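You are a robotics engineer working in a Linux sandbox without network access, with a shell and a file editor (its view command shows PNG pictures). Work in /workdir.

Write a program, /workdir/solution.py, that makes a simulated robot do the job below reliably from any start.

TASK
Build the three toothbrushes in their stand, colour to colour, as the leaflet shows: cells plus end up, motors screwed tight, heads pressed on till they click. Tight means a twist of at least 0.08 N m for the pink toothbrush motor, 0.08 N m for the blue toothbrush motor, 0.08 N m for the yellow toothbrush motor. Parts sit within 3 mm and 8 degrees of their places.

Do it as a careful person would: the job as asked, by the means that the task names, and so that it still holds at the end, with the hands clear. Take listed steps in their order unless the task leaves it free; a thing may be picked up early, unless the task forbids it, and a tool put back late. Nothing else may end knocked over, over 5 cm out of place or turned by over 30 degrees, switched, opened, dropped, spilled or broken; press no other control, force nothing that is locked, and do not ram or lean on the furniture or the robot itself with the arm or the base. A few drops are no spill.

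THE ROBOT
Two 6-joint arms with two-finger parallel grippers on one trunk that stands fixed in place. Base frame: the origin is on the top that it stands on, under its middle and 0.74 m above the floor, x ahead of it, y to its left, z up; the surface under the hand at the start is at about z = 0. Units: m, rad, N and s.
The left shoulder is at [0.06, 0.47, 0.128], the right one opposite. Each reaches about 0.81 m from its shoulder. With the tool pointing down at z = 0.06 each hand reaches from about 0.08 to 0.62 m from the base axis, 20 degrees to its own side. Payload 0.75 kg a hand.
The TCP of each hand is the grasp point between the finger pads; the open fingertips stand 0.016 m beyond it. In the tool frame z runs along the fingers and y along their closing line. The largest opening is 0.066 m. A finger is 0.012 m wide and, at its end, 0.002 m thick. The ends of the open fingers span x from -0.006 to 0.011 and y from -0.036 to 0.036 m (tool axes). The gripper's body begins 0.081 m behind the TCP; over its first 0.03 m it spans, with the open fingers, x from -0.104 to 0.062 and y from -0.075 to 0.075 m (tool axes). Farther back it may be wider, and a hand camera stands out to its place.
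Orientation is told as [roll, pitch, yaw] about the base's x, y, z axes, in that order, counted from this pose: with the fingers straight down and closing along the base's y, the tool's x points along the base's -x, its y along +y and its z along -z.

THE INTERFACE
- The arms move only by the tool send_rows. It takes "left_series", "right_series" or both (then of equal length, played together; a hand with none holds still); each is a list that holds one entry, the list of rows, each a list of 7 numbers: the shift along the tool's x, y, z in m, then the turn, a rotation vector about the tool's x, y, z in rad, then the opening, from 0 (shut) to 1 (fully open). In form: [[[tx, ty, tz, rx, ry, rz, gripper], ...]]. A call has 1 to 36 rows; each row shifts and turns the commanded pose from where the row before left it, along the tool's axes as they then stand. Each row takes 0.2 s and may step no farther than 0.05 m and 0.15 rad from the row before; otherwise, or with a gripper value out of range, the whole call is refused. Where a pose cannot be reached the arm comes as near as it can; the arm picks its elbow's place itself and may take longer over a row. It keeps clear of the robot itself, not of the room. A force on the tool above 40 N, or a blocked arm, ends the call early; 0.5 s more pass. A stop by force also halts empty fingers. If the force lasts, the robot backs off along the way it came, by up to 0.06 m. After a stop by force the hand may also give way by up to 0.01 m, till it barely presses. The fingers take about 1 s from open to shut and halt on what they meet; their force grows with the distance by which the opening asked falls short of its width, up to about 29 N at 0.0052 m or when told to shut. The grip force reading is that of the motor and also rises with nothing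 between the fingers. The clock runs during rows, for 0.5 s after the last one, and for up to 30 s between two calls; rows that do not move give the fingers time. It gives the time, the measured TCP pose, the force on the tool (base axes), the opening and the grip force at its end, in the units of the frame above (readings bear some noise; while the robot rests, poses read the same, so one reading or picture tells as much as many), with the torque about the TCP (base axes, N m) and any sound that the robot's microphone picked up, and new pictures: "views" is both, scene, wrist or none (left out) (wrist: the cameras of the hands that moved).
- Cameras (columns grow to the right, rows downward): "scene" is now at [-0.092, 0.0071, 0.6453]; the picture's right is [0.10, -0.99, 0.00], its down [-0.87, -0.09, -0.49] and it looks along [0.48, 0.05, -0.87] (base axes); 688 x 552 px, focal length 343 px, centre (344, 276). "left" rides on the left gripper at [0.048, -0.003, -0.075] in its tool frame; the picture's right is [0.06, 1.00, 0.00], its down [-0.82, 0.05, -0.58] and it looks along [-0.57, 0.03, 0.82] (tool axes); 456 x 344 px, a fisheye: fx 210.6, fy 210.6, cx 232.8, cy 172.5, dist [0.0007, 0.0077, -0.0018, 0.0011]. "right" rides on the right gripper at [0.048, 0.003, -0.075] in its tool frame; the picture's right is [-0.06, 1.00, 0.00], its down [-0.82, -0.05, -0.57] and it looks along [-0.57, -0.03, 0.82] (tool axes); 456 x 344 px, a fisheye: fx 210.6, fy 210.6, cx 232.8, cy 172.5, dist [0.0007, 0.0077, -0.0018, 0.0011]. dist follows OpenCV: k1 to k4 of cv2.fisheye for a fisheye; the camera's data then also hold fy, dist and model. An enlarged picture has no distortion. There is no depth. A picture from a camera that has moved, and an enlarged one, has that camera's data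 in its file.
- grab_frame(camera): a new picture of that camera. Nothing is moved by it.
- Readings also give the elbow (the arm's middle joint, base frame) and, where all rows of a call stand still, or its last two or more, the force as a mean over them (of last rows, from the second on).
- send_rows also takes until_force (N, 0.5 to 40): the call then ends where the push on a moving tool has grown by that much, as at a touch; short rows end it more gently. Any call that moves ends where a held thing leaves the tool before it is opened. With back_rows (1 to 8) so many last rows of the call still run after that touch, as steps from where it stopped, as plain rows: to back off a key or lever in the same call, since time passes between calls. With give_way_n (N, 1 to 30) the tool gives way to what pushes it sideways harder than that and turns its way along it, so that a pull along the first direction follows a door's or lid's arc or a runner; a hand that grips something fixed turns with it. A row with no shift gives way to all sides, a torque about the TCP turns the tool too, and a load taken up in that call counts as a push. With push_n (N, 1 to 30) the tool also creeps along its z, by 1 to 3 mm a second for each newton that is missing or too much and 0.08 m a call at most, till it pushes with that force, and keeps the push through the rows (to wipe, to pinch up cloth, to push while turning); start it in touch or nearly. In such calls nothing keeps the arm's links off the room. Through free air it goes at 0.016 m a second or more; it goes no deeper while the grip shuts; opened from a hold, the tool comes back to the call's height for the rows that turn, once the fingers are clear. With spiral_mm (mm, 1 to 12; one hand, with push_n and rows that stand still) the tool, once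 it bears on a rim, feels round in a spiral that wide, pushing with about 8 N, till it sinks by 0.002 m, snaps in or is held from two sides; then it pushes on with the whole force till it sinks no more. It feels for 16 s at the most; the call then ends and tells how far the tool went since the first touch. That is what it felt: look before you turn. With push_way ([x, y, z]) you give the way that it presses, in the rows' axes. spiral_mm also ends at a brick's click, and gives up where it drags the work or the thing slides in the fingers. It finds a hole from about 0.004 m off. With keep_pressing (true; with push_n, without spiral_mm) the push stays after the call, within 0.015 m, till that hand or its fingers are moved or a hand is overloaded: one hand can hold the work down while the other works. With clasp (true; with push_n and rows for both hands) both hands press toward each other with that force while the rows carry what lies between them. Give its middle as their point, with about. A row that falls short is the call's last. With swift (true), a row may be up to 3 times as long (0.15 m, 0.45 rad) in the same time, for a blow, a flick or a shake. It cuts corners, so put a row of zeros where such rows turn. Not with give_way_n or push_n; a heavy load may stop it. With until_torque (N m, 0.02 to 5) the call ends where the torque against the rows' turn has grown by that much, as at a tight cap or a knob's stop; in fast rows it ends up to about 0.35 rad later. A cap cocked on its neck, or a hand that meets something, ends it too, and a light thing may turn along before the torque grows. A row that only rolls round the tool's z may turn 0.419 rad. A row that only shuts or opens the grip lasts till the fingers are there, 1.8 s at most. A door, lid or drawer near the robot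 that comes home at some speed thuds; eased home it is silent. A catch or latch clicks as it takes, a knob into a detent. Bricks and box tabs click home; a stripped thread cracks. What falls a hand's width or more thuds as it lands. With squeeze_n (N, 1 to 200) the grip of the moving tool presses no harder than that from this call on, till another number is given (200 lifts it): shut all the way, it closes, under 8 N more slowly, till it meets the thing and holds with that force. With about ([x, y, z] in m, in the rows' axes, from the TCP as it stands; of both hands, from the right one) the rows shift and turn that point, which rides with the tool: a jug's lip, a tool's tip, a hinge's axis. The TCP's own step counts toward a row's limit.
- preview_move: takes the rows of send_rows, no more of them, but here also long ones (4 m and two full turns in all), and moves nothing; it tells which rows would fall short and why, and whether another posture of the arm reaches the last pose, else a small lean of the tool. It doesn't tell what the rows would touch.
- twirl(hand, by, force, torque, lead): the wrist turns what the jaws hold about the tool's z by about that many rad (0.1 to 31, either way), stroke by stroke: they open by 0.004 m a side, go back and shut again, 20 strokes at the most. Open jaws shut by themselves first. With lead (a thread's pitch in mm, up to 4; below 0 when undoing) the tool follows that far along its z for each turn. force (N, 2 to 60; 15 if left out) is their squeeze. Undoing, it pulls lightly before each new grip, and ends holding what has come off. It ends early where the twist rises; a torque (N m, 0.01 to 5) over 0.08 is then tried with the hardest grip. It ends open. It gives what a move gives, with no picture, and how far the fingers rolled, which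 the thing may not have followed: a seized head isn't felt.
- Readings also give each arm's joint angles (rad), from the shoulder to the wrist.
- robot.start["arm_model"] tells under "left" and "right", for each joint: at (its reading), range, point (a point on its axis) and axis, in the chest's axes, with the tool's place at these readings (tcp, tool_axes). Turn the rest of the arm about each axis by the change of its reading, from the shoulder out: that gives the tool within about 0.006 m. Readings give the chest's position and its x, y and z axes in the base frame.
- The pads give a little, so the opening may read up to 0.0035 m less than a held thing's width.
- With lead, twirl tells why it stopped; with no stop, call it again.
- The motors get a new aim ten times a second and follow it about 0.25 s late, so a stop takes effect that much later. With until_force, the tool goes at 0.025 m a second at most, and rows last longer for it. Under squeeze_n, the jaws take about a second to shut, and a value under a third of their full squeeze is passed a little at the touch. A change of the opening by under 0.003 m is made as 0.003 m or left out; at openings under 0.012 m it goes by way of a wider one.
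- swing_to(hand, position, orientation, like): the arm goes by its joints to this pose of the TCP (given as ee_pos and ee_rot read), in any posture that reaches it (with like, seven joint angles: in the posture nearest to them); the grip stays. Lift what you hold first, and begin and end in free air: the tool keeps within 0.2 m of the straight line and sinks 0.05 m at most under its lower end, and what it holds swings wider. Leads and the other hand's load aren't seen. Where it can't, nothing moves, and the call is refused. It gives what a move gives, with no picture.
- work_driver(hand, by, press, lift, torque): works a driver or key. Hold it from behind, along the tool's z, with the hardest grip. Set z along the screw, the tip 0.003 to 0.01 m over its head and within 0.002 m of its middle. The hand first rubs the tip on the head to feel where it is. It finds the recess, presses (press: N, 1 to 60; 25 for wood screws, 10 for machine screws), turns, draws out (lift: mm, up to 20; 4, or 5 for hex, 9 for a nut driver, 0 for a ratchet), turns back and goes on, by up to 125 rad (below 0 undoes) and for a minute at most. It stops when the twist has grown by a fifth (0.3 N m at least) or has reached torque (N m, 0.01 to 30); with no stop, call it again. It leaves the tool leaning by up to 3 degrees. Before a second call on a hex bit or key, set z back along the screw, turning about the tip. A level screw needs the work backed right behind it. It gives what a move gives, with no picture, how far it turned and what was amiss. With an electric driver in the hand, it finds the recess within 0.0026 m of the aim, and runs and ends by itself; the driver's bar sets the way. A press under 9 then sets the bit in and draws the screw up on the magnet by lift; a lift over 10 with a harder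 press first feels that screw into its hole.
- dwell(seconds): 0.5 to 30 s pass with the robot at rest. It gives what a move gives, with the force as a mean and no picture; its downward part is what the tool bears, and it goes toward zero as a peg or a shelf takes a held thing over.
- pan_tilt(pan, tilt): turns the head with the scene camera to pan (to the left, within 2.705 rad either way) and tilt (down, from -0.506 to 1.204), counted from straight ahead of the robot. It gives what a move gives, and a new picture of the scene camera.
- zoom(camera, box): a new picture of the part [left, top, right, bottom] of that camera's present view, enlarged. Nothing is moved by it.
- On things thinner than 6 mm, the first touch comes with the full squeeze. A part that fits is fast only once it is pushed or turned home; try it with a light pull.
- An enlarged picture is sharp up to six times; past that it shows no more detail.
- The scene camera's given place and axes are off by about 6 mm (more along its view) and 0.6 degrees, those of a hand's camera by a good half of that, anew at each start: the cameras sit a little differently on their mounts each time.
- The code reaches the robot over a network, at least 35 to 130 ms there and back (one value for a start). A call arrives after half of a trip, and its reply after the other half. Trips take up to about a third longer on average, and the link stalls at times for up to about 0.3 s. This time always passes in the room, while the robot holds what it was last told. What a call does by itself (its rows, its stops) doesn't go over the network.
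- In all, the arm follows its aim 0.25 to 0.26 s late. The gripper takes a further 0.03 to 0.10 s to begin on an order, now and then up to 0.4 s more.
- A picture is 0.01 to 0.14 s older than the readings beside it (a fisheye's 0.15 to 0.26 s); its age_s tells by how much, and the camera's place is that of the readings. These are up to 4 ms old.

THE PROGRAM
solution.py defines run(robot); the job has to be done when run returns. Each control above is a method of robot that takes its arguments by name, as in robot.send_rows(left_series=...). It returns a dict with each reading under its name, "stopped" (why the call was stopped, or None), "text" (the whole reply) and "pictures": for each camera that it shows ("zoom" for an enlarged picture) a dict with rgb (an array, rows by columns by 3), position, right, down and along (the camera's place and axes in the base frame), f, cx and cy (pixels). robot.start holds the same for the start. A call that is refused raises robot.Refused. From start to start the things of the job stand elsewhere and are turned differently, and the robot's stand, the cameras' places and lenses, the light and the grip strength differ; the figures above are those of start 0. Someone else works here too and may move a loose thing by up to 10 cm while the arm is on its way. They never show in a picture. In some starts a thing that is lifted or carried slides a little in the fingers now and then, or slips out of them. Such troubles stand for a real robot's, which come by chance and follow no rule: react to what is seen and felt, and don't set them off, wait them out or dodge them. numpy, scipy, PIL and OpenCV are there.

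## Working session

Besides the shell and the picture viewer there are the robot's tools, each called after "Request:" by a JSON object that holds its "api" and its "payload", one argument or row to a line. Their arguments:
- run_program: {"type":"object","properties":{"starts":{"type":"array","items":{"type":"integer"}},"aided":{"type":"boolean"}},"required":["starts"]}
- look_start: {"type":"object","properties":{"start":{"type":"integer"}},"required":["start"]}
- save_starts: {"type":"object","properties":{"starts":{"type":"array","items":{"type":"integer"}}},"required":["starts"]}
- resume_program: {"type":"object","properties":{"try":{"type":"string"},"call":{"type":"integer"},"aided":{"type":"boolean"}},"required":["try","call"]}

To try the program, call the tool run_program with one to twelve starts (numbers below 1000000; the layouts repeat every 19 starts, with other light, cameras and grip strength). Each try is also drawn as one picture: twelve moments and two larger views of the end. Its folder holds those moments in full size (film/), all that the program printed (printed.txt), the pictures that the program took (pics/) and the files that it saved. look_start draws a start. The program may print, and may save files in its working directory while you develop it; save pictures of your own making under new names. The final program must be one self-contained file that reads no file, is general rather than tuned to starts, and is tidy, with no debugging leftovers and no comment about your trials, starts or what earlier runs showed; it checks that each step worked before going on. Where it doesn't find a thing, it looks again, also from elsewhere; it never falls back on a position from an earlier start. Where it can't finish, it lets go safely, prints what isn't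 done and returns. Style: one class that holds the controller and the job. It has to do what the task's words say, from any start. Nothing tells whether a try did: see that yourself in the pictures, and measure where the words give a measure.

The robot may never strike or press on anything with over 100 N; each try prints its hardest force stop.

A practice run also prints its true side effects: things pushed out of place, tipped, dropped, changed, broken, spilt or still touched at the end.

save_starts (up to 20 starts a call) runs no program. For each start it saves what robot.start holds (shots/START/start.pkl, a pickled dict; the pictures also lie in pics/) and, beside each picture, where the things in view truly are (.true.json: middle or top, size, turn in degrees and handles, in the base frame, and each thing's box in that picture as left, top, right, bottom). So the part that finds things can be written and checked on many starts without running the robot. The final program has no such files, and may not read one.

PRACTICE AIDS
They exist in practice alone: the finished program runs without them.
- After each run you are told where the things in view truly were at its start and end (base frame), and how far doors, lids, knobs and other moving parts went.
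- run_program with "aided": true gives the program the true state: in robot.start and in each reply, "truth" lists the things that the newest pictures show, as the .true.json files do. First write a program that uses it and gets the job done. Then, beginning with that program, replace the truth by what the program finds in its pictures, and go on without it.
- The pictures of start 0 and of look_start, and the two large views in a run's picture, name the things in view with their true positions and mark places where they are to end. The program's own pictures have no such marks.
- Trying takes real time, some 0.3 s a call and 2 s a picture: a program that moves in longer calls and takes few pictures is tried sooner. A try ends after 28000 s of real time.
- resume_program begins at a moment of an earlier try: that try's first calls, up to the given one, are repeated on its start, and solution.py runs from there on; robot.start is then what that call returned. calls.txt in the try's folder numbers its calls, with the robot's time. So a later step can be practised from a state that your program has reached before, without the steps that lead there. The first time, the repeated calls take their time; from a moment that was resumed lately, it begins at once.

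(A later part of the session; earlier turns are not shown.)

```bash
cd /workdir; sed -n 960,1480p v/final.py
```

```text
def rate_grasps(arm, part, pose, obstacles, lift=0.03, wanted=True):
    """The cost of each of the part's grasps when it is at this pose; only the wanted ways of holding it are rated."""
    grasps = all_grasps(part.kind)
    costs = np.full(grasps.costs.shape, np.inf)
    for width in set(grasps.widths[np.broadcast_to(wanted, len(costs))]):
        ways = (grasps.widths == width) & wanted
        costs[ways] = rate_stations(arm, (pose @ grasps.poses[ways]).reshape(-1, 4, 4), width + SPARE_OPENINGS[0],
                                    np.repeat(grasps.backoffs[ways], len(SPINS)), lift, obstacles).reshape(-1, len(SPINS))
    return costs + grasps.costs


def roomy_opening(arm, tool, width, obstacles):
    """The widest opening for a thing of this width that the obstacles allow at this pose of the tool."""
    joints = joints_for(arm, straight(tool, tool @ frame(-0.03 * Z)))
    clear = [gaps(*arm_balls(arm, joints, hand_balls(width + spare)), obstacles).min(axis=0) for spare in SPARE_OPENINGS]
    return width + max(spare for spare, gap in zip(SPARE_OPENINGS, clear) if np.all(gap > np.minimum(clear[0] - 0.0003, 0.003)))


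def spun(costs):
    """For each spin of the part, the costs of its grasps."""
    return np.array([np.roll(costs, -spin, axis=1) for spin in range(len(SPINS))])


def best_move(arm, part, goal, costs, fits, pocket=None):
    """The cheapest of the moves whose costs are given by spin at the goal, way of holding and spin of the grasp."""
    fits, grasps = list(fits), all_grasps(part.kind)
    spin, way, turn = np.unravel_index(np.argmin(costs[fits]), costs[fits].shape)
    return Record(arm=arm, part=part, cost=costs[fits].min(), grasp=grasps.poses[way, turn], backoff=grasps.backoffs[way],
                  width=grasps.widths[way], goal=goal @ frame(axes=rotation(SPINS[fits[spin]] * Z)), pocket=pocket)


def rate_seating(arm, part, pocket, obstacles):
    """The costs of seating the part, by its spin in the seat, way of holding and spin of the grasp."""
    form = part.form
    return spun(rate_grasps(arm, part, over_pocket(pocket, form.seat), obstacles, form.rim - form.seat + 0.015))


def plan_direct(arms, part, pockets, obstacles):
    """The cheapest move that brings the part straight to one of the pockets, and the least cost of taking it."""
    moves, least = [], np.inf
    for arm in arms:
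        taking = rate_grasps(arm, part, part.pose, obstacles)
        least = min(least, taking.min())
        moves += [best_move(arm, part, over_pocket(pocket, part.form.seat),
                            taking + rate_seating(arm, part, pocket, obstacles), part.form.fits, pocket) for pocket in pockets]
    return min(moves, key=lambda move: move.cost), least


def free_poses(part, obstacles):
    """The upright and the lying poses at which the part may be set down on the board or on the table before it."""
    form = part.form
    spots = lattice([-0.2, -0.16, -0.125, -0.066, 0.062], np.arange(-0.24, 0.25, 0.04))
    sections = np.outer([0, 0.5, 1], form.length * Z)

    def free(pose):
        points = apply(pose, sections)
        beside = np.column_stack([points[:, :2], ground(points) + 0.019])
        return np.ptp(ground(points)) == 0 and min(gaps(beside, 0.0, obstacles).min(),
                                                   gaps(beside + 0.02 * Z, 0.01, obstacles).min()) > 0.0185
    lies = [pose for heading in SPINS[::3] for pose in lying(form, spots[::2], heading)]
    return list(filter(free, standing(spots))), list(filter(free, lies))


def detour_cost(part):
    """What it costs to set the part down on its way; a head stands badly on its own."""
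    return 3.0 if part.kind == 'head' else 1.0


def plan_detour(arms, part, pockets, now, later, limit):
    """The cheapest move under the limit to a free place from which the part can later reach a pocket, or None."""
    fits, best = list(part.form.fits), None
    taking = {arm.name: rate_grasps(arm, part, part.pose, now) for arm in arms}
    seating = {arm.name: np.min([rate_seating(arm, part, pocket, later)[fits].min(axis=0) for pocket in pockets], axis=0)
               for arm in arms}

    def rate(arm, pose, obstacles, other_end, most):
        wanted = other_end[arm.name].min(axis=1) < most
        return spun(rate_grasps(arm, part, pose, obstacles, wanted=wanted)) + other_end[arm.name]
    upright, lies = free_poses(part, now)
    least = min(costs.min() for costs in seating.values())
    for poses, spins in ((upright, range(24)), (lies, [0, 12] if len(fits) < 24 else range(24))):
        for pose in poses:
            extra = detour_cost(part) + norm(pose[:3, 3] - part.pose[:3, 3]) + 0.5 * (poses is lies)
            first = [rate(arm, pose, now, taking, limit - extra - least) for arm in arms]
            left = limit - extra - min(costs.min() for costs in first)
            if left > least:
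                second = np.min([rate(arm, pose, later, seating, left).min(axis=(1, 2)) for arm in arms], axis=0) + extra
                for arm, costs in zip(arms, first):
                    move = best_move(arm, part, pose, costs + second[:, None, None], spins)
                    if move.cost < limit:
                        best, limit = move, move.cost
    return best


def plan_aside(arm, obstacles):
    """The cheapest move that sets the held part down on a free place."""
    part, load = arm.load.part, arm.load
    spins = [frame(axes=rotation(spin * Z)) for spin in SPINS]
    goals = np.array([pose @ spin for poses in free_poses(part, obstacles) for pose in poses for spin in spins])
    costs = rate_stations(arm, goals @ inverse(load.pose), load.width + SPARE_OPENINGS[0], np.full(len(goals), load.backoff),
                          0.03, obstacles) + 3 * norm(goals[:, :2, 3] - tool_pose(arm)[:2, 3])
    return Record(arm=arm, part=part, cost=costs.min(), goal=goals[np.argmin(costs)], pocket=None)
# ---------------------------------------------------------------------------------------------------------------------
# Searching: points of known colour are tried at many poses, and the best poses are fitted to the edges

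# Each round of a search asks less: the least share of a fit, the number of fits, how far apart they start, and the
# weight of contrary evidence.
SEARCH_ROUNDS = ((0.55, 2, 0.018, 1), (0.5, 2, 0.018, 1), (0.42, 4, 0.018, 0.3), (0.34, 8, 0.007, 0.1))
MAT = [block((-0.088, 0.088), (-0.272, 0.272), (0.013, BOARD_TOP), ANY)]
LEAFLET_FACE = frame(axes=rotation((0.47 - np.pi / 2) * Y))
LEAFLET = [mark(apply(LEAFLET_FACE, rectangle((0, 0.297), (-0.21, 0.21), 0)), LEAFLET_FACE[:3, 2], WHITE, WOOD),
           solid(apply(LEAFLET_FACE, block((0, 0.297), (-0.21, 0.21), (-0.004, -0.002), ANY).points), WHITE, WOOD)]
MAST = [lathe([(0.048, 0), (0.048, 0.03), (0.03, 0.1)], ANY),
        solid(np.vstack([circle(0.029, 0.08, (-0.008, 0)), circle(0.029, 0.57, (-0.155, 0))]), ANY)]


def probes(*groups):
    """Joins groups of (points, colour, weight) into one set of probes; a weight below 0 rules that colour out."""
    return Record(points=np.vstack([points for points, _, _ in groups]),
                  colours=np.concatenate([np.full(len(points), colour) for points, colour, _ in groups]),
                  weights=np.concatenate([np.full(len(points), weight / len(points)) for points, _, weight in groups]))


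def board_probes():
    rim = np.vstack([lattice([-1, 1], np.linspace(-0.9, 0.9, 6)), lattice([-0.6, 0, 0.6], [-1, 1])])
    inside, outside = (np.column_stack([rim * (BOARD_HALF + way), np.full(len(rim), 0.01)]) for way in (-0.012, 0.016))
    labels = [([(-0.021, y, STAND_TOP), (-0.030, y, 0.035)], colour, 0.1) for colour, y in POCKET_Y.items()]
    return probes((inside, GREEN, 0.35), (outside, WOOD, 0.35), *labels)


def leaflet_probes():
    inside = np.vstack([lattice([0.01], np.linspace(-0.2, 0.2, 9), [0]), lattice([0.03, 0.06, 0.09], [-0.2, 0.2], [0])])
    outside = np.vstack([lattice([-0.012], np.linspace(-0.2, 0.2, 9), [0]), lattice([0.01, 0.04], [-0.225, 0.225], [0])])
    return probes((apply(LEAFLET_FACE, inside), WHITE, 0.7), (apply(LEAFLET_FACE, outside), WOOD, 0.3))


def part_probes(part):
    groups = []
    for colour, weight in ((part.colour, 1.0), (WHITE, 0.5)):
        shapes = [shape for shape in part.shapes if shape.colour == colour and shape.planes is not None]
        for shape in shapes:
            corners = lattice([-1, 1], [-1, 1], [-1, 0, 1] if np.ptp(shape.points[:, 2]) > 0.02 else [0])
            points = shape.centre + corners * np.ptp(shape.points, axis=0) * [0.22, 0.22, 0.4]
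            groups.append((points, colour, weight / len(shapes)))
    if part.kind == 'ring':
        groups.append((circle(0.017, 0.004, sides=6), part.colour, -1.0))
    return probes(*groups)


def pixels_on(view, covers):
    """Which pixels look at these things."""
    columns, rows = (np.arange(1, size, 3) for size in view.size)
    far = view.pose[:3, 3] + 2 * rays(view, lattice(columns, rows))
    mask = covered(view, far, covers).reshape(len(columns), len(rows)).T.astype(np.uint8)
    mask = cv2.resize(mask, view.size.tolist(), interpolation=cv2.INTER_NEAREST)
    return cv2.dilate(mask, np.ones((3, 3), np.uint8)) > 0


def weigh_colours(views, mats=((MAT, frame()),)):
    """Notes for each view how much each pixel speaks for each colour or, showing mat or table, against it."""
    for view in views:
        shares = colour_shares(view.rgb)
        background = shares[..., GREEN] + shares[..., WOOD] * ~pixels_on(view, mats)
        shares[..., [GREEN, WOOD]] *= 2
        view.evidence = np.pad((shares - background[..., None])[1:-1, 1:-1], [(1, 1), (1, 1), (0, 0)])
        blank([view], view.covers)


def blank(views, covers):
    """Takes the pixels that show these known things out of the evidence."""
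    for view in views:
        view.evidence[pixels_on(view, covers)] = 0


def blank_patches(views, covers, colour):
    """Takes each patch of this colour that reaches onto these things out of the evidence."""
    for view in views:
        _, patches = cv2.connectedComponents((view.evidence[..., colour] > 0.2).astype(np.uint8))
        view.evidence[np.isin(patches, patches[pixels_on(view, covers) & (patches > 0)])] = 0


def support(views, points, colours):
    """The evidence, summed over the views, that the points have these colours."""
    total = np.zeros(points.shape[:-1])
    for view in views:
        pixels = np.rint(np.clip(project(view, points), 0, view.size - 1)).astype(int)
        total += view.evidence[pixels[..., 1], pixels[..., 0], colours]
    return total


def likeliest(views, probe, poses, count, apart):
    """The poses with the most evidence whose probes lie at least so far apart from each other's on average."""
    points = probe.points @ np.swapaxes(poses[:, :3, :3], 1, 2) + poses[:, None, :3, 3]
    scores = np.maximum(support(views, points, probe.colours), np.where(probe.weights < 0, 0, -np.inf)) @ probe.weights
    order, chosen = np.argsort(-scores)[:np.sum(scores > max(0.5 * scores.max(initial=0), 0.2))], []
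    while len(order) and len(chosen) < count:
        chosen.append(poses[order[0]])
        order = order[norm(points[order] - points[order[0]]).mean(axis=1) > apart]
    return chosen


def flat_poses(xs, ys, yaws):
    places = lattice(xs, ys, yaws)
    poses = np.tile(np.eye(4), (len(places), 1, 1))
    poses[:, :2, 3], poses[:, :3, :3] = places[:, :2], turns(Z, places[:, 2])
    return poses


def shows_board(found):
    return found.share > 0.3 and found.hits * found.share > 13


def find_board(view):
    """The board's pose in the frame in which the view is posed, or None."""
    poses = flat_poses(np.arange(0.10, 0.45, 0.012), np.arange(-0.25, 0.25, 0.012), np.arange(-0.9, 0.91, 0.06))
    spread = np.diag([0.02, 0.02, 0.012, 0.03, 0.03, 0.05]) ** 2
    weigh_colours([view], [])
    fits = [fit([view], BOARD, pose, spread, (16, 10, 6, 3, 2)) for pose in likeliest([view], board_probes(), poses, 3, 0.02)]
    return best_fit(fits).pose if fits and shows_board(best_fit(fits)) else None


def find_leaflet(views):
    poses = flat_poses(np.arange(0.10, 0.3, 0.006), np.arange(-0.2, 0.2, 0.008), np.arange(-0.3, 0.31, 0.05))
    spread = np.diag([0.01, 0.01, 0.0005, 0.001, 0.001, 0.03]) ** 2
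    for pose in likeliest(views, leaflet_probes(), poses, 1, 0):
        return fit(views, LEAFLET[:1], pose, spread, (8, 4, 2), [(BOARD, np.eye(4))], 8).pose


def coloured_spots(views, colour, spots, heights):
    """Which of the spots have something of this colour over them."""
    points = standing(spots)[:, :3, 3] + np.multiply.outer(heights, Z)[:, None]
    return support(views, points, colour).max(axis=0) > 0.25


def find_clutter(views):
    """Heaps of the parts' colours that are far larger than any part, as circles (middle, radius, colour) that fill them."""
    xs, ys, heaps = np.arange(-0.3, 0.35, 0.005), np.arange(-0.6, 0.6, 0.005), []
    spots = lattice(xs, ys)
    for colour in COLOUR_NAMES:
        mask = coloured_spots(views, colour, spots, [0.025]).reshape(len(xs), len(ys)).astype(np.uint8)
        mask = cv2.morphologyEx(mask, cv2.MORPH_CLOSE, np.ones((3, 3), np.uint8))
        depth = 0.005 * cv2.distanceTransform(np.pad(mask, 1), cv2.DIST_L2, 5)[1:-1, 1:-1].ravel()
        while depth.max() > 0.032:
            heaps.append((spots[depth.argmax()], depth.max(), colour))
            depth[norm(spots - heaps[-1][0]) < depth.max()] = 0
    return heaps


def resting_poses(part, spots):
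    """The poses, standing and lying, that put the part's colour over these spots."""
    form = part.form
    height = next(shape.centre[2] for shape in part.shapes if shape.colour == part.colour)
    spins = [frame(axes=rotation(spin * Z)) for spin in SPINS[:form.symmetry:2]]
    upright = [standing(spots) @ spin for spin in spins]
    flat = [lying(form, spots + (form.length / 2 - height) * np.array([np.cos(heading), np.sin(heading)]), heading)
            for heading in SPINS]
    return np.concatenate(upright), np.concatenate([poses @ spin for poses in flat for spin in spins[::3]])


def pose_spread(part, pose, shift, height, tilt, turn):
    """The covariance of a resting part's pose; it tilts and turns about its middle, and spins only if that shows."""
    axis = pose[:3, 2]
    across, pivot = np.eye(3) - np.outer(axis, axis), lever(-part.form.length / 2 * axis)
    spread = np.diag([shift, shift, height, 0, 0, 0]) ** 2
    spread[3:, 3:] = (across @ np.diag([tilt, tilt, turn]) ** 2 @ across
                      + np.outer(axis, axis) * (turn if part.form.symmetry > 1 else 1e-4) ** 2)
    return pivot @ spread @ pivot.T


def stack_spread(pose, height, lean):
    """The covariance of the pose of a part in the stand: it leans with its handle, which has some play in its pocket."""
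    pivot = lever((pose[2, 3] - 0.038) * Z)
    return pivot @ np.diag([0.0007, 0.0007, height, lean, lean, 0.04]) ** 2 @ pivot.T


def lookalikes(part, pose):
    """Poses that are easily taken for this one, each with its covariance: other spins, or a ring's other attitudes."""
    if part.kind == 'ring':
        spot = apply(pose, part.form.length / 2 * Z)[None, :2]
        starts = [*standing(spot), *(lying(part.form, spot, heading)[0] for heading in SPINS[:12:2])]
        return [(start, pose_spread(part, start, 0.003, 0.0007, 0.02, 0.25)) for start in starts]
    starts = [pose @ frame(axes=rotation(spin * Z)) for spin in SPINS[1:part.form.symmetry]]
    return [(start, pose_spread(part, start, 0.001, 0.0005, 0.01, 0.15)) for start in starts]


def find_candidates(views, part, spots, covers, count, apart):
    """Fits of the part at the likeliest poses over these spots."""
    spots = spots[coloured_spots(views, part.colour, spots, [0.004, 0.012, 0.021, 0.03])]
    fit_part = partial(fit, views, part.shapes, covers=covers, spacing=4, lenience=0.3 * (part.kind == 'cell'))
    for poses, height, tilt in zip(resting_poses(part, spots), (0.001, 0.003), (0.01, 0.15)):
        for pose in likeliest(views, part_probes(part), poses, count, apart):
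            found = fit_part(pose, pose_spread(part, pose, 0.005, height, tilt, 0.25), (10, 6, 3, 2))
            yield best_fit([found] + [fit_part(start, spread, (6, 4, 3, 2))
                                      for start, spread in lookalikes(part, found.pose) if found.share > 0.27])


def stem_saturations(view, top, radius, covers):
    """The view's saturation at the visible points of the near side of an upright stem with this top and radius."""
    towards = unit((view.pose[:3, 3] - top) * [1, 1, 0])
    points = np.array([top + rotation(turn * Z) @ towards * (radius + wider) - lower * Z for turn, wider, lower
                       in lattice(np.linspace(-0.6, 0.6, 5), [-0.001, 0, 0.0005], [0.001, 0.0035, 0.006])])
    pixels = project(view, points)
    columns, rows = np.rint(pixels[in_picture(view, pixels) & ~covered(view, points, view.covers + covers)]).astype(int).T
    return cv2.cvtColor(view.rgb, cv2.COLOR_RGB2HSV)[rows, columns, 1]


def shows_inside(view, pocket):
    """Whether the handle's coloured inside is seen where a cell would show its grey top."""
    seen = stem_saturations(view, over_pocket(pocket, 0.109)[:3, 3], 0.003, [])
    return 2 * np.sum(seen > 0.7) > len(seen)


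def best_fit(fits):
    return max(fits, key=lambda found: found.hits)
# ---------------------------------------------------------------------------------------------------------------------
# The controller and the job

MOST_STEPS, MOST_TROUBLES = 90, 12


class ToothbrushBuilder:
    """Finds the parts, moves the arms and builds the toothbrushes step by step as the leaflet shows."""

    def __init__(self, robot):
        self.robot = robot
        self.arms = [make_arm(robot.start, name) for name in ('left', 'right')]
        self.gains = {name: white_gains(picture['rgb']) for name, picture in robot.start['pictures'].items()}
        self.parts = [make_part(kind, PURPLE if kind == 'cell' else colour) for kind in FORMS for colour in POCKET_Y]
        self.fixtures = fixed_obstacles()
        self.surroundings, self.covers, self.clicked = [], [], False
        self.note(robot.start)

    # Moving ----------------------------------------------------------------------------------------------------------

    def note(self, reply):
        for arm in self.arms:
            arm.read = solve_joints(arm, tool_reading(reply, arm.name))
            arm.opening = reply[arm.name + '_opening']
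        self.clicked = self.clicked or 'snap' in str(reply.get('heard'))
        return reply

    def known_parts(self, without=()):
        return [part for part in self.parts if part.pose is not None and not any(part is other for other in without)]

    def obstacles(self, without=()):
        """All that the hands must keep clear of: the fixtures, their surroundings, the robot itself and the parts."""
        return (self.fixtures + self.surroundings + robot_obstacles(self.arms)
                + [piece for part in self.known_parts(without) for piece in part_obstacles(part.form, part.pose)])

    def align_aim(self, arm):
        """Gives the arm an absolute aim in free air where it stands, after which its rows can be reckoned exactly."""
        arm.way, arm.trim = np.zeros(6), np.zeros(6)
        arm.aim = arm.read + lead(arm, arm.read)
        tool = links(arm, arm.aim).tool
        self.note(self.robot.swing_to(hand=arm.name, position=tool[:3, 3].tolist(), orientation=Rotation.from_matrix(
            tool[:3, :3] @ TOOL_DOWN).as_euler('xyz').tolist()))

    def send(self, arm, rows):
        reply = self.note(self.robot.send_rows(**{arm.name + '_series': [rows]}))
        if reply['stopped']:
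            arm.aim = arm.read
            raise RuntimeError(f"the {arm.name} arm was stopped: {reply['stopped']}")
        return reply

    def rows_along(self, arm, start, way, pace):
        """Rows that lead the arm evenly from these readings through these true joint angles."""
        way = np.vstack([start, read_joints(arm, way)])
        tools = links(arm, way).tool
        steps = np.array([offset(b, a) for a, b in zip(tools, tools[1:])])
        gone = np.cumsum([0, *np.maximum(norm(steps[:, :3]) / pace, norm(steps[:, 3:]) / min(6 * pace, 0.12)) + 1e-9])
        marks = np.linspace(0, gone[-1], int(np.ceil(gone[-1])) + 1)
        if len(marks) > 3:
            marks = np.concatenate([[0, marks[1] / 3], marks[1:-1], [marks[-1] - marks[1] / 3, marks[-1]]])
        rows, turned = [], start
        for joints in np.column_stack([np.interp(marks[1:], gone, angles) for angles in way.T]):
            moving = np.abs(joints - turned) > 0.0006
            arm.way, turned = np.where(moving, np.sign(joints - turned), arm.way), np.where(moving, joints, turned)
            rows += rows_to(arm, joints + lead(arm, joints) + arm.trim)
        return rows

    def follow(self, arm, legs, pace=0.035, still=0, trim=True):
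        """Moves along the legs, each a sequence of true joint angles; what it then lacks trims its further aims."""
        starts = [arm.read] + [read_joints(arm, leg[-1]) for leg in legs]
        rows = [row for start, leg in zip(starts, legs) for row in self.rows_along(arm, start, leg, pace)]
        rows += [[0.0] * 6 + [arm.grip]] * still
        for first in range(0, len(rows), 36):
            reply = self.send(arm, rows[first:first + 36])
        lag = arm.aim - arm.read - lead(arm, arm.read) - arm.trim
        if trim and norm(links(arm, arm.read + lag).wrist - links(arm, arm.read).wrist) > 0.014:
            self.align_aim(arm)
            raise RuntimeError(f'the {arm.name} arm falls short of its aim')
        if trim:
            arm.trim = np.clip(arm.trim + 0.25 * np.clip(lag, -0.02, 0.02), -0.015, 0.015)
        return reply

    def slide(self, arm, tool, pace=0.015, **options):
        return self.follow(arm, [joints_for(arm, straight(tool_pose(arm), tool)[1:])], pace, **options)

    def jog(self, arm, turns):
        """Turns single joints; the others are relieved of all strain, so that their friction holds them."""
        arm.way = np.sign(turns)
        self.send(arm, rows_to(arm, arm.read + turns + lead(arm, arm.read) + arm.trim))

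    def home_in(self, arm, point, target, weights, within):
        """Jogs a point of the tool frame till its weighted miss of the target is small; tells whether it got there."""
        urge = np.zeros(6)
        for attempt in range(25):
            place, slopes = point_slopes(arm, point)
            miss = weights @ (target - place)
            if norm(miss) < within + 0.00003 * attempt:
                return True
            if norm(target - place) > 0.008:
                break
            turns, before = least_jog(weights @ slopes, miss), arm.read
            urge = np.where(urge * turns > 0, urge, 0)
            self.jog(arm, turns + urge)
            urge = np.where(np.abs(arm.read - before) < 0.0007, np.clip(urge + 0.002 * np.sign(turns), -0.01, 0.01), 0)
        return False

    def settle(self, arm, tool, within=0.0005):
        """Corrects the fingertips' place, above all along their closing line; tells whether they got there."""
        return self.home_in(arm, FINGERTIP * Z, apply(tool, FINGERTIP * Z), (tool[:3, :3] * [0.45, 1, 0.45]).T, within)

    def line_up(self, arm, mouth, height, within=0.0004):
        """Brings the held part's foot, at about this height, onto the arc on which the shoulder lowers it to the mouth."""
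        _, slopes = foot_slopes(arm)
        arc = slopes[:, 1] / slopes[2, 1]
        weights = np.diag([1, 1, 1.2]) - np.outer(arc, Z)
        return self.home_in(arm, arm.load.pose[:3, 3], mouth + arc * (height - mouth[2]), weights, within)

    def sink(self, arm, height):
        """Lowers the held part's foot to this height by the shoulder alone."""
        foot, slopes = foot_slopes(arm)
        self.jog(arm, np.eye(6)[1] * (height - foot[2]) / slopes[2, 1])

    def rise(self, arm, height, still=0):
        """Lifts the hand straight up by so much."""
        self.follow(arm, [raised(arm, true_joints(arm), height)], 0.015, still)

    def set_grip(self, arm, opening):
        arm.grip = float(np.clip(opening / FULL_OPENING, 0, 1))
        self.send(arm, [[0.0] * 6 + [arm.grip]])

    def travel(self, arm, goal, still=0):
        """Takes the arm round all obstacles to these true joint angles, with the other one out of its way."""
        other = next(other for other in self.arms if other is not arm)
        if np.abs(goal - rest_joints(arm)).max() > 0:
            self.park(other)
        balls = hand_balls(max(arm.opening, arm.grip * FULL_OPENING))
        if arm.load:
            balls = np.vstack([balls, load_balls(arm.load.part, arm.load.pose)])
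        hand = prism(tool_pose(other) @ frame((-0.02, 0, -0.11)), (0.09, 0.08, 0.13), 0.04)
        way = find_way(arm, true_joints(arm), goal, balls, self.obstacles() + [hand])
        if way.legs is None:
            raise RuntimeError(f'the {arm.name} arm finds no free way')
        legs = [leg for leg in way.legs if np.abs(leg[-1] - leg[0]).max() > 0.002] or [goal[None]]
        self.follow(arm, legs, 0.035 if way.lack < 0.004 else 0.018, still)

    def may_reach(self, arm, tool, backoff):
        """Whether the robot lets the hand work at this pose; it is asked where the pose lies near the arm's own foot."""
        postures = joints_for(arm, np.array([tool, tool @ frame(-backoff * Z), shifted(tool, 0.03 * Z)]))
        room = foot_room(arm, postures)
        if room.min() > 0.015:
            return True
        joints = read_joints(arm, postures[np.argmin(room)])
        tools = links(arm, np.linspace(arm.aim, joints + lead(arm, joints), 7)).tool
        rows = [[*offset(inverse(a) @ b, np.eye(4)).tolist(), arm.grip] for a, b in zip(tools, tools[1:])]
        short = self.robot.preview_move(**{arm.name + '_series': [rows]}).get(arm.name + ' hand would fall short', '')
        barred = str(len(rows)) in short.split('(')[0]
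        arm.barred += [(tool, room.min())] * barred
        return not barred

    def park(self, arm):
        if np.abs(true_joints(arm) - rest_joints(arm)).max() > 0.15:
            self.travel(arm, rest_joints(arm), still=2)

    # Seeing ----------------------------------------------------------------------------------------------------------

    def enlarge(self, camera, view, points, least=45, most=110):
        """An enlarged view of these points of the world, taken from where the view was."""
        pixels = project(view, points)
        half = np.clip(np.ptp(pixels, axis=0).max() / 2 + 12, least, most)
        middle = np.clip((pixels.min(0) + pixels.max(0)) / 2, half, view.size - half)
        box = [int(value) for value in (*(middle - half), *(middle + half))]
        return make_view(self.robot.zoom(camera=camera, box=box)['pictures']['zoom'], self.gains[camera], view.pose)

    def grab(self, camera):
        picture = self.robot.grab_frame(camera=camera)['pictures'][camera]
        return make_view(picture, self.gains[camera], told_pose(picture))

    def locate_board(self):
        """Finds the board with the scene camera or, failing that, with a hand's; gives the scene camera's views of the work."""
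        for camera in ('scene', 'left', 'right'):
            view = self.grab(camera)
            board = find_board(view)
            if board is not None:
                break
        else:
            raise RuntimeError('the board is not found')
        for arm in self.arms:
            if norm(offset(base_pose(arm, arm.errors) @ board, np.eye(4))[:2]) > 0.03:
                arm.base, arm.errors[BASE] = inverse(flattened(board)), 0
                arm.spread[BASE, BASE] += np.diag(ERROR_SPREAD[BASE] ** 2) * (arm.sighted is not None)
        if camera != 'scene':
            return []
        view.pose = inverse(board) @ view.pose
        views = [self.enlarge('scene', view, rectangle((-0.17, 0.17), (y - 0.12, y + 0.12), 0.03), most=150)
                 for y in (-0.24, 0.03, 0.30)]
        found = fit(views, BOARD, np.eye(4), np.diag([0.003] * 3 + [0.01] * 3) ** 2, (8, 4, 3, 2), spacing=7)
        for view in views:
            view.pose, view.covers = inverse(found.pose) @ view.pose, [(MAST, inverse(board @ found.pose))]
        return views

    def snap(self, arm, *details):
        """Takes the hand camera's picture and an enlarged one of each detail, a set of points of the world."""
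        view = self.grab(arm.name)
        view.pose = camera_pose(arm, arm.errors)
        return [view] + [self.enlarge(arm.name, view, points) for points in details]

    def pose_views(self, arm, views):
        hand = [(finger_shapes(arm.opening), tool_pose(arm))]
```

```bash
cd /workdir; sed -n 1480,2030p v/final.py
```

```text
        hand = [(finger_shapes(arm.opening), tool_pose(arm))]
        for view in views:
            view.pose, view.covers = camera_pose(arm, arm.errors), hand

    def part_covers(self, without=()):
        return [(part.shapes, part.pose) for part in self.known_parts(without)]

    def look(self, arm, *details):
        """Takes pictures with the hand camera and corrects the arm's errors by where the board shows in them."""
        forget_local_errors(arm)
        views = self.snap(arm, *details)
        self.pose_views(arm, views)
        expected = views[0].pose
        slopes = error_slopes(arm, lambda errors: expected @ inverse(camera_pose(arm, errors)))
        covers = self.part_covers() + ([(arm.load.part.shapes, tool_pose(arm) @ arm.load.pose)] if arm.load else [])
        for _ in range(2):
            spread = slopes @ arm.spread @ slopes.T
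            reaches = (24, 16, 10, 6, 3) if np.trace(spread[:3, :3]) > 0.005 ** 2 else (8, 5, 3)
            spread = 4 * spread + np.diag([0.001] * 3 + [0.004] * 3) ** 2
            board = fit(views[:1], BOARD, np.eye(4), spread, reaches, covers)
            board = fit(views, BOARD, board.pose, spread, (8, 5, 3, 2), covers, 7)
            if shows_board(board):
                learn_errors(arm, slopes, offset(board.pose, np.eye(4)), board.information / 2)
                self.pose_views(arm, views)
            if board.expected < 120 or board.share > 0.2:
                return views
            arm.spread[BASE, BASE] += np.diag(ERROR_SPREAD[BASE] ** 2)
        raise RuntimeError('the board is not where it was')

    def calibrate_eye(self, arm):
        """Finds where the hand camera sits by the outlines of the fingertips."""
        tips = apply(tool_pose(arm), [(0.02, 0.034, FINGERTIP), (-0.01, -0.034, 0)])
        view = self.snap(arm, tips)[1]
        view.pose = expected = eye_pose(arm, arm.errors)
        shapes = finger_shapes(arm.opening, -0.014)
        for shape in shapes:
            near_tip = shape.ends[:, :, 2].max(axis=1) > 0
            shape.ends, shape.faces = shape.ends[near_tip], shape.faces[near_tip]
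        slopes = error_slopes(arm, lambda errors: expected @ inverse(eye_pose(arm, errors)))
        found = fit([view], shapes, np.eye(4), slopes @ arm.spread @ slopes.T, (40, 24, 12, 6, 3, 2))
        if found.share > 0.4:
            information = np.linalg.inv(np.linalg.inv(found.information + np.eye(6)) + np.eye(6) * 0.0003 ** 2)
            learn_errors(arm, slopes, offset(found.pose, np.eye(4)), information)
        return found.share > 0.4

    def measure_load(self, arm, view):
        """Finds how the held part sits between the fingers; tells whether it was seen there."""
        tool, part = tool_pose(arm), arm.load.part
        start = tool @ arm.load.pose
        pivot = lever(start[:3, 3] - apply(tool, (PAD_X, 0, FINGERTIP - 0.004))) @ np.kron(np.eye(2), tool[:3, :3])
        fits = []
        for loose, reaches in ((1, (24, 16, 10, 6, 4, 3, 2)), (4, (64, 48, 32, 20, 12, 6, 4, 3, 2))):
            spread = pivot @ np.diag([0.002 * loose, 0.0003, 0.002 * loose, 0.03, 0.08 * loose, 0.03]) ** 2 @ pivot.T
            spread[3:, 3:] += np.outer(start[:3, 2], start[:3, 2]) * 0.1 ** 2 * (part.form.symmetry > 1)
            fits.append(fit([view], part.shapes, start, spread, reaches, [(BOARD, np.eye(4))] + self.part_covers(), 4, 0.5))
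            if fits[0].share > 0.55:
                break
        found = best_fit(fits)
        seen = found.share > 0.35 and found.hits > 30
        if seen:
            arm.load.pose = inverse(tool) @ found.pose
        return seen

    def stack(self, pocket):
        return [part for part in self.parts if part.pocket == pocket]

    def measure_stack(self, view, pocket):
        """Fits all that is in this pocket as one thing; gives its handle's pose, as expected if it is not made out."""
        stack = self.stack(pocket)
        shapes, start = [moved(shape, over_handle(part)) for part in stack for shape in part.shapes], stack[0].pose
        found = fit_near(view, shapes, start, stack_spread(start, 0.0005, 0.004), (12, 8, 5, 3, 2),
                         [(BOARD, np.eye(4))] + self.part_covers(stack), 0.5)
        return found.pose if found.share > 0.3 and found.hits > 15 else start

    def refit(self, part, view, spread, least):
        """Fits a part again near where it is thought to be; tells whether it was seen there."""
        covers, loose = [(BOARD, np.eye(4))] + self.part_covers([part]), part.pocket is None
        found = best_fit([fit_near(view, part.shapes, part.pose, spread, (*wide, 12, 6, 4, 3, 2), covers, 0.3 if loose else 0.5)
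                          for wide in ((), (20,), (48, 32, 20))])
        found = best_fit([found] + [fit_near(view, part.shapes, start, spread, (8, 5, 3, 2), covers, 0.3)
                                    for start, spread in lookalikes(part, found.pose) if loose])
        seen = found.share > least and found.hits > 15
        if seen:
            part.pose = grounded(part, ring_pose(found.pose, part.pose) if part.kind == 'ring' else found.pose)
        return seen

    def go_to_see(self, arm, target, distance, heading=0.0):
        """Brings the hand camera this near to the target, if it can get there; tells whether it did."""
        joints = vantage(arm, target, distance, heading - arm.side * np.pi / 2, self.obstacles())
        if joints is not None:
            self.travel(arm, joints, still=2)
        return joints is not None

    def hand_views(self, arm, y):
        """Enlarged views from above of the strip of the work that runs across the board at this y."""
        if not self.go_to_see(arm, y * Y, 0.35):
            return []
        return self.look(arm, *(rectangle((x - 0.09, x + 0.09), (y - 0.1, y + 0.1), 0.02) for x in (-0.09, 0.09)))[1:]

    def find_surroundings(self, views):
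        """Finds the leaflet and any heap on the table, and takes them out of the evidence."""
        leaflet = find_leaflet(views)
        covers = [] if leaflet is None else [(LEAFLET, leaflet)]
        self.surroundings = [prism(pose @ LEAFLET_FACE @ frame((0.149, 0, -0.04)), (0.149, 0.21, 0.04)) for _, pose in covers]
        blank(views, covers + [(BOARD[:2], np.eye(4))])
        for middle, radius, colour in find_clutter(views):
            self.surroundings.append(post(frame([*middle, 0]), radius - 0.008, 0, radius))
            covers.append(([lathe([(radius, 0), (radius, 0.3 * radius), (0.5 * radius, 0.8 * radius)], ANY)], frame([*middle, 0])))
            blank_patches(views, covers[-1:], colour)
        self.covers = covers + [(BOARD, np.eye(4))]

    def find_parts(self, views, wanted, spots, rounds):
        """Searches the views for the wanted parts over these spots; the best fits that do not overlap are taken."""
        for part in wanted:
            part.pose = None
        blank(views, self.covers[:-1] + [(BOARD[:2], np.eye(4))] + self.part_covers())
        for least, count, apart, contrary in rounds:
            for view in views:
                view.evidence = np.maximum(view.evidence, -contrary)
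            missing = [part for part in wanted if part.pose is None and (least < 0.55 or part.kind != 'ring')]
            hiding = self.covers + self.part_covers()
            fits = [(name, found) for name, part in {part.name: part for part in missing}.items()
                    for found in find_candidates(views, part, spots, hiding, count + (part.kind == 'cell'), apart)]
            taken = []
            for name, found in sorted(fits, key=lambda pair: -pair[1].share ** 3 * pair[1].hits):
                part = next((part for part in missing if part.name == name and part.pose is None), None)
                if part and found.share > least and found.hits > 15 and not self.overlaps(part, found.pose):
                    part.pose = grounded(part, found.pose)
                    taken.append((part.shapes, part.pose))
            blank(views, taken)

    def overlaps(self, part, pose):
        """Whether the part's axis would run through another part, the stand or, unless it is upright, a holder."""
        others = [piece for other in self.known_parts() for piece in part_obstacles(other.form, other.pose)]
        axis = apply(pose, np.outer([0.2, 0.5, 0.8], part.form.length * Z))
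        return gaps(axis, 0.0, others + self.fixtures[1:2 if abs(pose[2, 2]) > 0.9 else None]).min() < 0.0005

    def survey(self):
        """Looks the work over from the scene camera and from both hands, and finds all loose parts anew."""
        for arm in self.arms:
            self.set_grip(arm, FULL_OPENING)
            self.park(arm)
        views, wanted = self.locate_board(), [part for part in self.parts if part.pocket is None]
        spots = lattice(np.arange(-0.3, 0.3, 0.004), np.arange(-0.5, 0.52, 0.004))
        for strips, rounds in ((((0.29, 0.11), (-0.24, -0.07)), 3), (((0.40, 0.19, 0.02), (-0.33, -0.15)), 4)):
            for arm, places in zip(self.arms, strips):
                self.look(arm)
                for y in places:
                    views += self.hand_views(arm, y)
                self.park(arm)
            weigh_colours(views)
            self.find_surroundings(views)
            self.find_parts(views, wanted, spots, SEARCH_ROUNDS[:rounds])
            if all(part.pose is not None for part in wanted):
                break

    # Handling --------------------------------------------------------------------------------------------------------

    def inspect(self, arm, part):
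        """Measures a loose part from where the hand is; if it has gone, searches the hand camera's whole view."""
        views = self.look(arm, corners(part, part.pose))
        height, tilt, least = (0.0005, 0.01, 0.3) if part.pose[2, 2] > 0.9 else (0.002, 0.1, 0.42)
        if self.refit(part, views[-1], pose_spread(part, part.pose, 0.004, height, tilt, 0.15), least):
            return
        spots = part.pose[:2, 3] + lattice(*[np.arange(-0.16, 0.16, 0.004)] * 2)
        weigh_colours(views)
        self.find_parts(views, [part], spots, SEARCH_ROUNDS[:3])
        if part.pose is None:
            raise RuntimeError(f'the {part.name} is not where it was')

    def come_near(self, move):
        """Brings the hand near the part and measures it; tells whether the planned grasp is still a good one."""
        arm, part, planned = move.arm, move.part, move.part.pose @ move.grasp
        arm.grip = (move.width + SPARE_OPENINGS[-1]) / FULL_OPENING
        self.travel(arm, joints_for(arm, planned @ frame(-move.backoff * Z)), still=2)
        self.inspect(arm, part)
        change = offset(part.pose @ move.grasp, planned)
        costs = rate_stations(arm, np.array([planned, part.pose @ move.grasp]), move.width + SPARE_OPENINGS[0],
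                              np.full(2, move.backoff), 0.03, self.obstacles([part]), 0.0006)
        return norm(change[:3]) < 0.012 and norm(change[3:]) < 0.2 and costs[1] < costs[0] + 1.5

    def take(self, move):
        """Picks the part up; gives False, with the hand empty, if it misses."""
        arm, part = move.arm, move.part
        tool, back = part.pose @ move.grasp, frame(-move.backoff * Z)
        opening = roomy_opening(arm, tool, move.width, self.obstacles([part]))
        arm.grip, before = opening / FULL_OPENING, tool @ frame(-max(move.backoff - 0.018, 0.02) * Z)
        self.slide(arm, tool @ back)
        self.slide(arm, before)
        self.settle(arm, before, 0.0008)
        self.slide(arm, tool @ frame(-0.004 * Z), 0.01)
        self.slide(arm, tool, trim=False)
        if self.settle(arm, tool):
            self.jog(arm, np.zeros(6))
            self.set_grip(arm, 0)
        if not -0.006 < arm.opening - move.width < 0.002:
            arm.shunned.insert(0, tool)
            self.set_grip(arm, opening)
            self.slide(arm, tool @ back, trim=False)
            self.align_aim(arm)
            return False
        held = inverse(tool_pose(arm)) @ part.pose
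        middle = apply(held, apply(move.grasp, PAD_X * X)[2] * Z)
        arm.load = Record(part=part, pose=shifted(held, -middle[1] * Y), width=move.width, backoff=move.backoff)
        part.pose = None
        self.rise(arm, 0.03)
        return True

    def hold_at(self, arm, pose):
        """The tool's pose that brings the held part to this pose."""
        if arm.opening < arm.load.width - 0.006:
            raise RuntimeError(f'the {arm.load.part.name} has slipped out of the fingers')
        return pose @ inverse(arm.load.pose)

    def lower(self, arm, goal, forces):
        """Lowers the held part straight to the goal or till it clicks; where it sticks, the next of the forces is used."""
        trim = arm.trim
        for force in forces:
            while foot_height(arm) > goal[2, 3] + 0.001 and not self.clicked:
                foot, slopes = foot_slopes(arm)
                step = min(foot[2] - goal[2, 3], 0.002 if force else 0.008)
                arm.trim = trim - force * GIVE_PER_LOAD * slopes[2]
                self.slide(arm, self.hold_at(arm, shifted(goal, (foot[2] - step - goal[2, 3]) * Z)), 0.006, trim=False)
                if foot[2] - foot_height(arm) < step / 3:
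                    break
        arm.trim = trim
        self.jog(arm, np.zeros(6))

    def let_go(self, arm):
        load, tool = arm.load, tool_pose(arm)
        self.set_grip(arm, roomy_opening(arm, tool, load.width, self.obstacles()))
        load.part.pose, arm.load = tool @ load.pose, None
        self.slide(arm, tool @ frame(-load.backoff * Z), still=2)

    def set_down(self, move):
        """Sets the held part down at the move's goal."""
        arm, part = move.arm, move.part
        self.travel(arm, joints_for(arm, self.hold_at(arm, shifted(move.goal, 0.02 * Z))), still=2)
        self.measure_load(arm, self.look(arm, corners(part, tool_pose(arm) @ arm.load.pose))[-1])
        self.slide(arm, self.hold_at(arm, shifted(move.goal, 0.006 * Z)))
        self.lower(arm, shifted(move.goal, -0.0015 * Z), [0, 2])
        self.let_go(arm)
        part.pose = shifted(move.goal, (part.pose - move.goal)[:3, 3] * [1, 1, 0])
        self.inspect(arm, part)

    def look_at_joint(self, arm, pocket):
        """Takes a view of the held part and of the work under it, and measures the part in it."""
        part = arm.load.part
        held = corners(part, tool_pose(arm) @ arm.load.pose)
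        view = self.look(arm, np.vstack([held, circle(0.013, part.form.mouth - 0.025, (0, POCKET_Y[pocket]))]))[-1]
        self.measure_load(arm, view)
        view.covers = view.covers + [(part.shapes, tool_pose(arm) @ arm.load.pose)]
        return view

    def find_mouth(self, arm, pocket):
        """Measures the held part and what it goes into or onto; gives the middle of that thing's mouth."""
        view, height = self.look_at_joint(arm, pocket), arm.load.part.form.mouth
        if not self.stack(pocket):
            return over_pocket(pocket, height)[:3, 3]
        handle = self.measure_stack(view, pocket)
< truncated lines 261-266 >
...s, top = STEMS[arm.load.part.kind]
        self.rise(arm, 0.015, still=2)
        view = self.look_at_joint(arm, pocket)
        seen = stem_saturations(view, over_pocket(pocket, top)[:3, 3], radius, self.part_covers(self.stack(pocket)))
        return np.percentile(seen, 10) > 0.3 if len(seen) > 12 else entered

    def check_room(self, arm, pose):
        """Makes sure that the hand, as it now holds the part, can bring it to this pose."""
        joints = joints_for(arm, self.hold_at(arm, pose)[None])
        room = clearance(arm, joints, hand_balls(arm.load.width + 0.003), self.obstacles())
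        if room[0] < -0.005 or slack(arm, joints)[0] < -0.07:
            raise RuntimeError(f'the {arm.load.part.name} has slid too far in the fingers')

    def approach(self, arm, goal, pocket, aside):
        """Lines the held part up just over its mouth, to which the goal is moved; tells whether that worked."""
        form = arm.load.part.form
        for _ in range(3):
            goal[:3, 3] = self.find_mouth(arm, pocket) + aside
            self.check_room(arm, shifted(goal, (form.seat - form.mouth) * Z))
            joints = hover_joints(arm, goal, form.rim + 0.012)
            if np.abs(joints - true_joints(arm)).max() < 0.06:
                break
            self.follow(arm, [joints[None]], 0.015, still=2)
        self.follow(arm, [hover_joints(arm, goal, form.rim + 0.005)[None]], 0.015)
        if form.rim > form.mouth:
            if not self.line_up(arm, goal[:3, 3], form.rim + 0.005, 0.001):
                return False
            self.sink(arm, form.mouth + 0.005)
        return self.line_up(arm, goal[:3, 3], form.mouth + 0.005)

    def enter(self, arm, level):
        """Sinks the held part lightly; tells whether it has gone in past a rim at this level."""
        depth = level - arm.load.part.form.entry
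        for harder in (0.0015, 0.003, 0.004):
            self.sink(arm, depth - harder)
            if foot_height(arm) < depth:
                return True
        return False

    def push_home(self, arm, goal):
        """Takes the held part from its mouth down to its seat, a head till it clicks; tells whether it got there."""
        part = arm.load.part
        seat = shifted(goal, (part.form.seat - goal[2, 3]) * Z)
        if part.kind != 'head':
            self.lower(arm, seat, [0, 3, 6])
            return foot_height(arm) < part.form.seat + 0.008
        self.lower(arm, shifted(seat, -0.004 * Z), range(3, 25, 3))
        return self.clicked or (self.measure_load(arm, self.look(arm, corners(part, seat))[-1])
                                and foot_height(arm) < part.form.home + 0.001)

    def seat(self, move):
        """Brings the held part to its pocket and into its seat, feeling round for the mouth if it does not go in."""
        arm, part, form = move.arm, move.part, move.part.form
        goal = shifted(move.goal, (form.mouth - form.seat) * Z) @ frame(axes=rotation(HEAD_TURN * Z * (part.kind == 'head')))
        self.travel(arm, hover_joints(arm, goal, form.rim + 0.012), still=2)
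        level = form.mouth
        for aside in 0.0012 * np.array([0 * X, 0 * X, X, Y, -X, -Y, 0 * X, X + Y, -X - Y, X - Y, Y - X]):
            self.clicked = False
            if self.approach(arm, goal, move.pocket, aside):
                entered, stop = self.enter(arm, level), foot_height(arm)
                if part.kind == 'motor' or part.kind == 'head' and not entered:
                    entered = self.has_caught(arm, move.pocket, entered)
                if entered and self.push_home(arm, goal):
                    break
                level = np.clip(stop, level, form.mouth + 0.002)
            self.rise(arm, max(form.rim + 0.008 - foot_height(arm), 0.001))
            self.follow(arm, [hover_joints(arm, goal, form.rim + 0.012)[None]], 0.015, still=2)
        else:
            raise RuntimeError(f'the {part.name} does not go in')
        self.clicked = False
        self.let_go(arm)
        if not self.confirm(arm, part, move.pocket, (None, 0.8, -0.8)):
            raise RuntimeError(f'the {part.name} is not in its seat')

    def confirm(self, arm, part, pocket, headings):
        """Whether the part is seen in its seat in this pocket from one of the headings; None stands for from here."""
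        seat = over_pocket(pocket, part.form.seat if part.kind == 'motor' else part.form.home)
        for heading in headings:
            part.pose, part.pocket = seat, pocket
            if heading is not None and not self.go_to_see(arm, seat[:3, 3], 0.2, heading):
                continue
            view = self.look(arm, corners(part, seat))[-1]
            if part.kind == 'cell' and shows_inside(view, pocket):
                break
            if self.refit(part, view, stack_spread(seat, 0.002, 0.01), 0.35) and norm((part.pose - seat)[:3, 3]) < 0.003:
                part.pose, part.done = seat, part.kind != 'motor'
                return True
        part.pose, part.pocket = seat, None
        return False

    def screw(self, motor):
        """Turns the motor down on its handle, a few strokes at a time, till the twist tells that it is tight."""
        grasps = np.array([frame((TWIRL_HEIGHT + FINGERTIP) * Z, rotation(spin * Z) @ TOOL_DOWN) for spin in SPINS])
        tools, back, tight = frame(motor.pose[:3, 3]) @ grasps, frame(-0.055 * Z), False
        costs = [rate_stations(arm, tools, TWIRL_OPENING, np.full(len(tools), 0.055), 0, self.obstacles([motor]))
                 + np.abs(joints_for(arm, tools)[:, 5]) / 10 for arm in self.arms]
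        number, spin = np.unravel_index(np.argmin(costs), np.shape(costs))
        arm, tool = self.arms[number], tools[spin]
        arm.grip = TWIRL_OPENING / FULL_OPENING
        self.travel(arm, joints_for(arm, tool @ back), still=2)
        for _ in range(8):
            motor.pose = over_pocket(motor.pocket, motor.pose[2, 3])
            if not self.refit(motor, self.look(arm, corners(motor, motor.pose))[-1], stack_spread(motor.pose, 0.002, 0.01), 0.4):
                raise RuntimeError(f'the {motor.name} is not seen on its handle')
            if tight and motor.pose[2, 3] < motor.form.home + 0.0025:
                motor.pose, motor.done = over_pocket(motor.pocket, motor.form.home), True
                return
            tool = frame(apply(motor.pose, TWIRL_HEIGHT * Z) + FINGERTIP * Z, tool[:3, :3])
            self.slide(arm, tool @ frame(-0.035 * Z))
            self.slide(arm, tool)
            self.home_in(arm, np.zeros(3), tool[:3, 3], np.diag([1, 1, 0.3]), 0.0008)
            if tight:
                self.robot.twirl(hand=arm.name, by=-2, force=15, lead=-THREAD_PITCH)
            reply = self.note(self.robot.twirl(hand=arm.name, by=7, force=15, torque=TIGHT_TWIST, lead=THREAD_PITCH))
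            tight = 'twist' in (reply['stopped'] or '')
            motor.pose[2, 3] = max(motor.pose[2, 3] - reply['fingers rolled'] * THREAD_PITCH / 2000 / np.pi, motor.form.home)
            arm.way, arm.grip = np.zeros(6), min(arm.opening / FULL_OPENING, 1)
            arm.aim = arm.read + lead(arm, arm.read) + arm.trim
            self.rise(arm, 0.055)
            self.align_aim(arm)
            arm.grip = TWIRL_OPENING / FULL_OPENING
            self.follow(arm, [swing(true_joints(arm), joints_for(arm, tool @ back))], still=2)
        raise RuntimeError(f'the {motor.name} does not come tight')

    # Deciding --------------------------------------------------------------------------------------------------------

    def open_pockets(self, part):
        filled = [other.pocket for other in self.parts if other.kind == part.kind]
        return [pocket for pocket in POCKET_Y if pocket not in filled and part.colour in (pocket, PURPLE)]

    def obstacles_later(self, part):
        """What may be in the part's way when its turn comes: the steps before it and its own in the other pockets."""
        earlier = KINDS[:KINDS.index(part.kind)]
        seats = [(kind, pocket) for pocket in POCKET_Y for kind in earlier + [part.kind] * (part.colour not in (pocket, PURPLE))]
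        return (self.obstacles([part] + [other for other in self.parts if other.kind in earlier])
                + [piece for kind, pocket in seats for piece in part_obstacles(FORMS[kind], over_pocket(pocket, FORMS[kind].home))])

    def direct_move(self, part):
        """The cheapest move that seats the part now, and what seating it costs with or without a detour."""
        move, taking = plan_direct(self.arms, part, self.open_pockets(part), self.obstacles([part]))
        return move, min(move.cost, taking + detour_cost(part) + 2, 30)

    def widen_choice(self, part):
        """Describes an awkward part by that of its equal poses which offers the best grasp."""
        poses, costs = equal_poses(part), []
        for part.pose in poses:
            costs.append(self.direct_move(part)[1])
            if costs[0] < EASY_COST:
                break
        part.pose = poses[np.argmin(costs)]

    def best_order(self, parts):
        """The cost of seating the parts in their best order, and the first move of that order."""
        best = Record(cost=np.inf if parts else 0, move=None)
        for part in parts:
            move, cost = self.direct_move(part)
            pose, part.pose, part.pocket = part.pose, over_pocket(move.pocket, part.form.home), move.pocket
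            rest = self.best_order([other for other in parts if other is not part])
            part.pose, part.pocket = pose, None
            cost = cost ** 2 + 0.95 * rest.cost
            if cost < best.cost:
                best = Record(cost=cost, move=move)
        return best

    def detour(self, move):
        """A cheaper move for the same part by way of a free place, or None."""
        part = move.part
        return plan_detour(self.arms, part, self.open_pockets(part), self.obstacles([part]), self.obstacles_later(part),
                           min(move.cost - 0.3, 15))

    def choose_move(self, kind):
        """The next move of this step, or None. A part that the work would shut in is first laid out in the open."""
        loose = [part for part in self.known_parts() if part.pocket is None]
        for part in loose:
            self.widen_choice(part)
            if part.kind != kind:
                move, taking = plan_direct(self.arms, part, self.open_pockets(part), self.obstacles_later(part))
                now = self.obstacles([part])
                if move.cost > EASY_COST and min(rate_grasps(arm, part, part.pose, now).min() for arm in self.arms) < taking - 0.3:
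                    move = self.detour(move)
                    if move:
                        return move
        move = self.best_order([part for part in loose if part.kind == kind]).move
        if move and move.cost > EASY_COST:
            move = self.detour(move) or move
        return move if move and np.isfinite(move.cost) else None

    # The job ---------------------------------------------------------------------------------------------------------

    def prepare(self):
        for arm in self.arms:
            self.align_aim(arm)
            self.calibrate_eye(arm)
        for arm in self.arms:
            self.follow(arm, [swing(true_joints(arm), rest_joints(arm))], still=2)

    def look_closer(self, kind):
        """Measures the loose parts of this kind from near by."""
        for part in self.known_parts():
            if part.kind == kind and part.pocket is None:
                arm = self.arms[int(part.pose[1, 3] < 0)]
                if self.go_to_see(arm, apply(part.pose, part.form.length / 2 * Z), 0.2):
                    self.inspect(arm, part)

    def look_in_seats(self, kind):
        """Looks whether a part of this kind that is found nowhere else has got into its seat."""
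        for part in self.parts:
            for pocket in self.open_pockets(part) if part.kind == kind and part.pose is None else ():
                if self.confirm(self.arms[pocket == YELLOW], part, pocket, (0, 0.8)):
                    return
                part.pose = None
        raise RuntimeError(f'no {kind} is found within reach')

    def advance(self):
        """Does the next thing that the leaflet's first unfinished step needs."""
        for part in self.parts:
            if part.kind == 'motor' and part.pocket is not None and not part.done:
                self.screw(part)
                return
        kind = next(part.kind for part in self.parts if not part.done)
        move = self.choose_move(kind)
        if move is None:
            self.look_closer(kind)
            move = self.choose_move(kind)
        if move is None:
            self.look_in_seats(kind)
            return
        stations = [move.part.pose @ move.grasp, move.goal @ move.grasp]
        if not all(self.may_reach(move.arm, tool, move.backoff) for tool in stations):
            return
        move.arm.shunned += stations
        if self.come_near(move) and self.take(move):
            (self.set_down if move.pocket is None else self.seat)(move)
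        del move.arm.shunned[-2:]

    def clear_hands(self):
        """Lifts both hands out of the work, sets down what they hold and parks them."""
        for arm in self.arms:
            if arm.load and arm.opening < arm.load.width - 0.006:
                arm.load = None
            if not arm.load:
                self.set_grip(arm, arm.opening + 0.006)
            arm.trim, height = np.zeros(6), foot_height(arm) if arm.load else tool_pose(arm)[2, 3]
            if height < 0.25:
                self.rise(arm, 0.25 - height)
            self.align_aim(arm)
        for arm in self.arms:
            if arm.load:
                self.set_down(plan_aside(arm, self.obstacles()))
        for arm in self.arms:
            self.park(arm)

    def attempt(self, *actions):
        """Does the actions in turn; tells whether they all went through."""
        try:
            for action in actions:
                action()
        except (RuntimeError, ValueError, self.robot.Refused) as trouble:
            print(f'Trouble: {trouble}')
            return False
        return True

    def build(self):
        """Works through the leaflet. After any trouble the hands are cleared and the work is looked over anew."""
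        going, troubles = self.attempt(self.prepare, self.survey), 0
        for _ in range(MOST_STEPS):
            troubles += not going
            if troubles > MOST_TROUBLES or all(part.done for part in self.parts):
                break
            going = self.attempt(self.advance) if going else self.attempt(self.clear_hands, self.survey)
        if not (going and self.attempt(*(partial(self.park, arm) for arm in self.arms))):
            self.attempt(self.clear_hands)
        undone = [part.name for part in self.parts if not part.done]
        print('Not done: ' + ', '.join(undone) if undone else 'All three toothbrushes are built.')


def run(robot):
    ToothbrushBuilder(robot).build()
```

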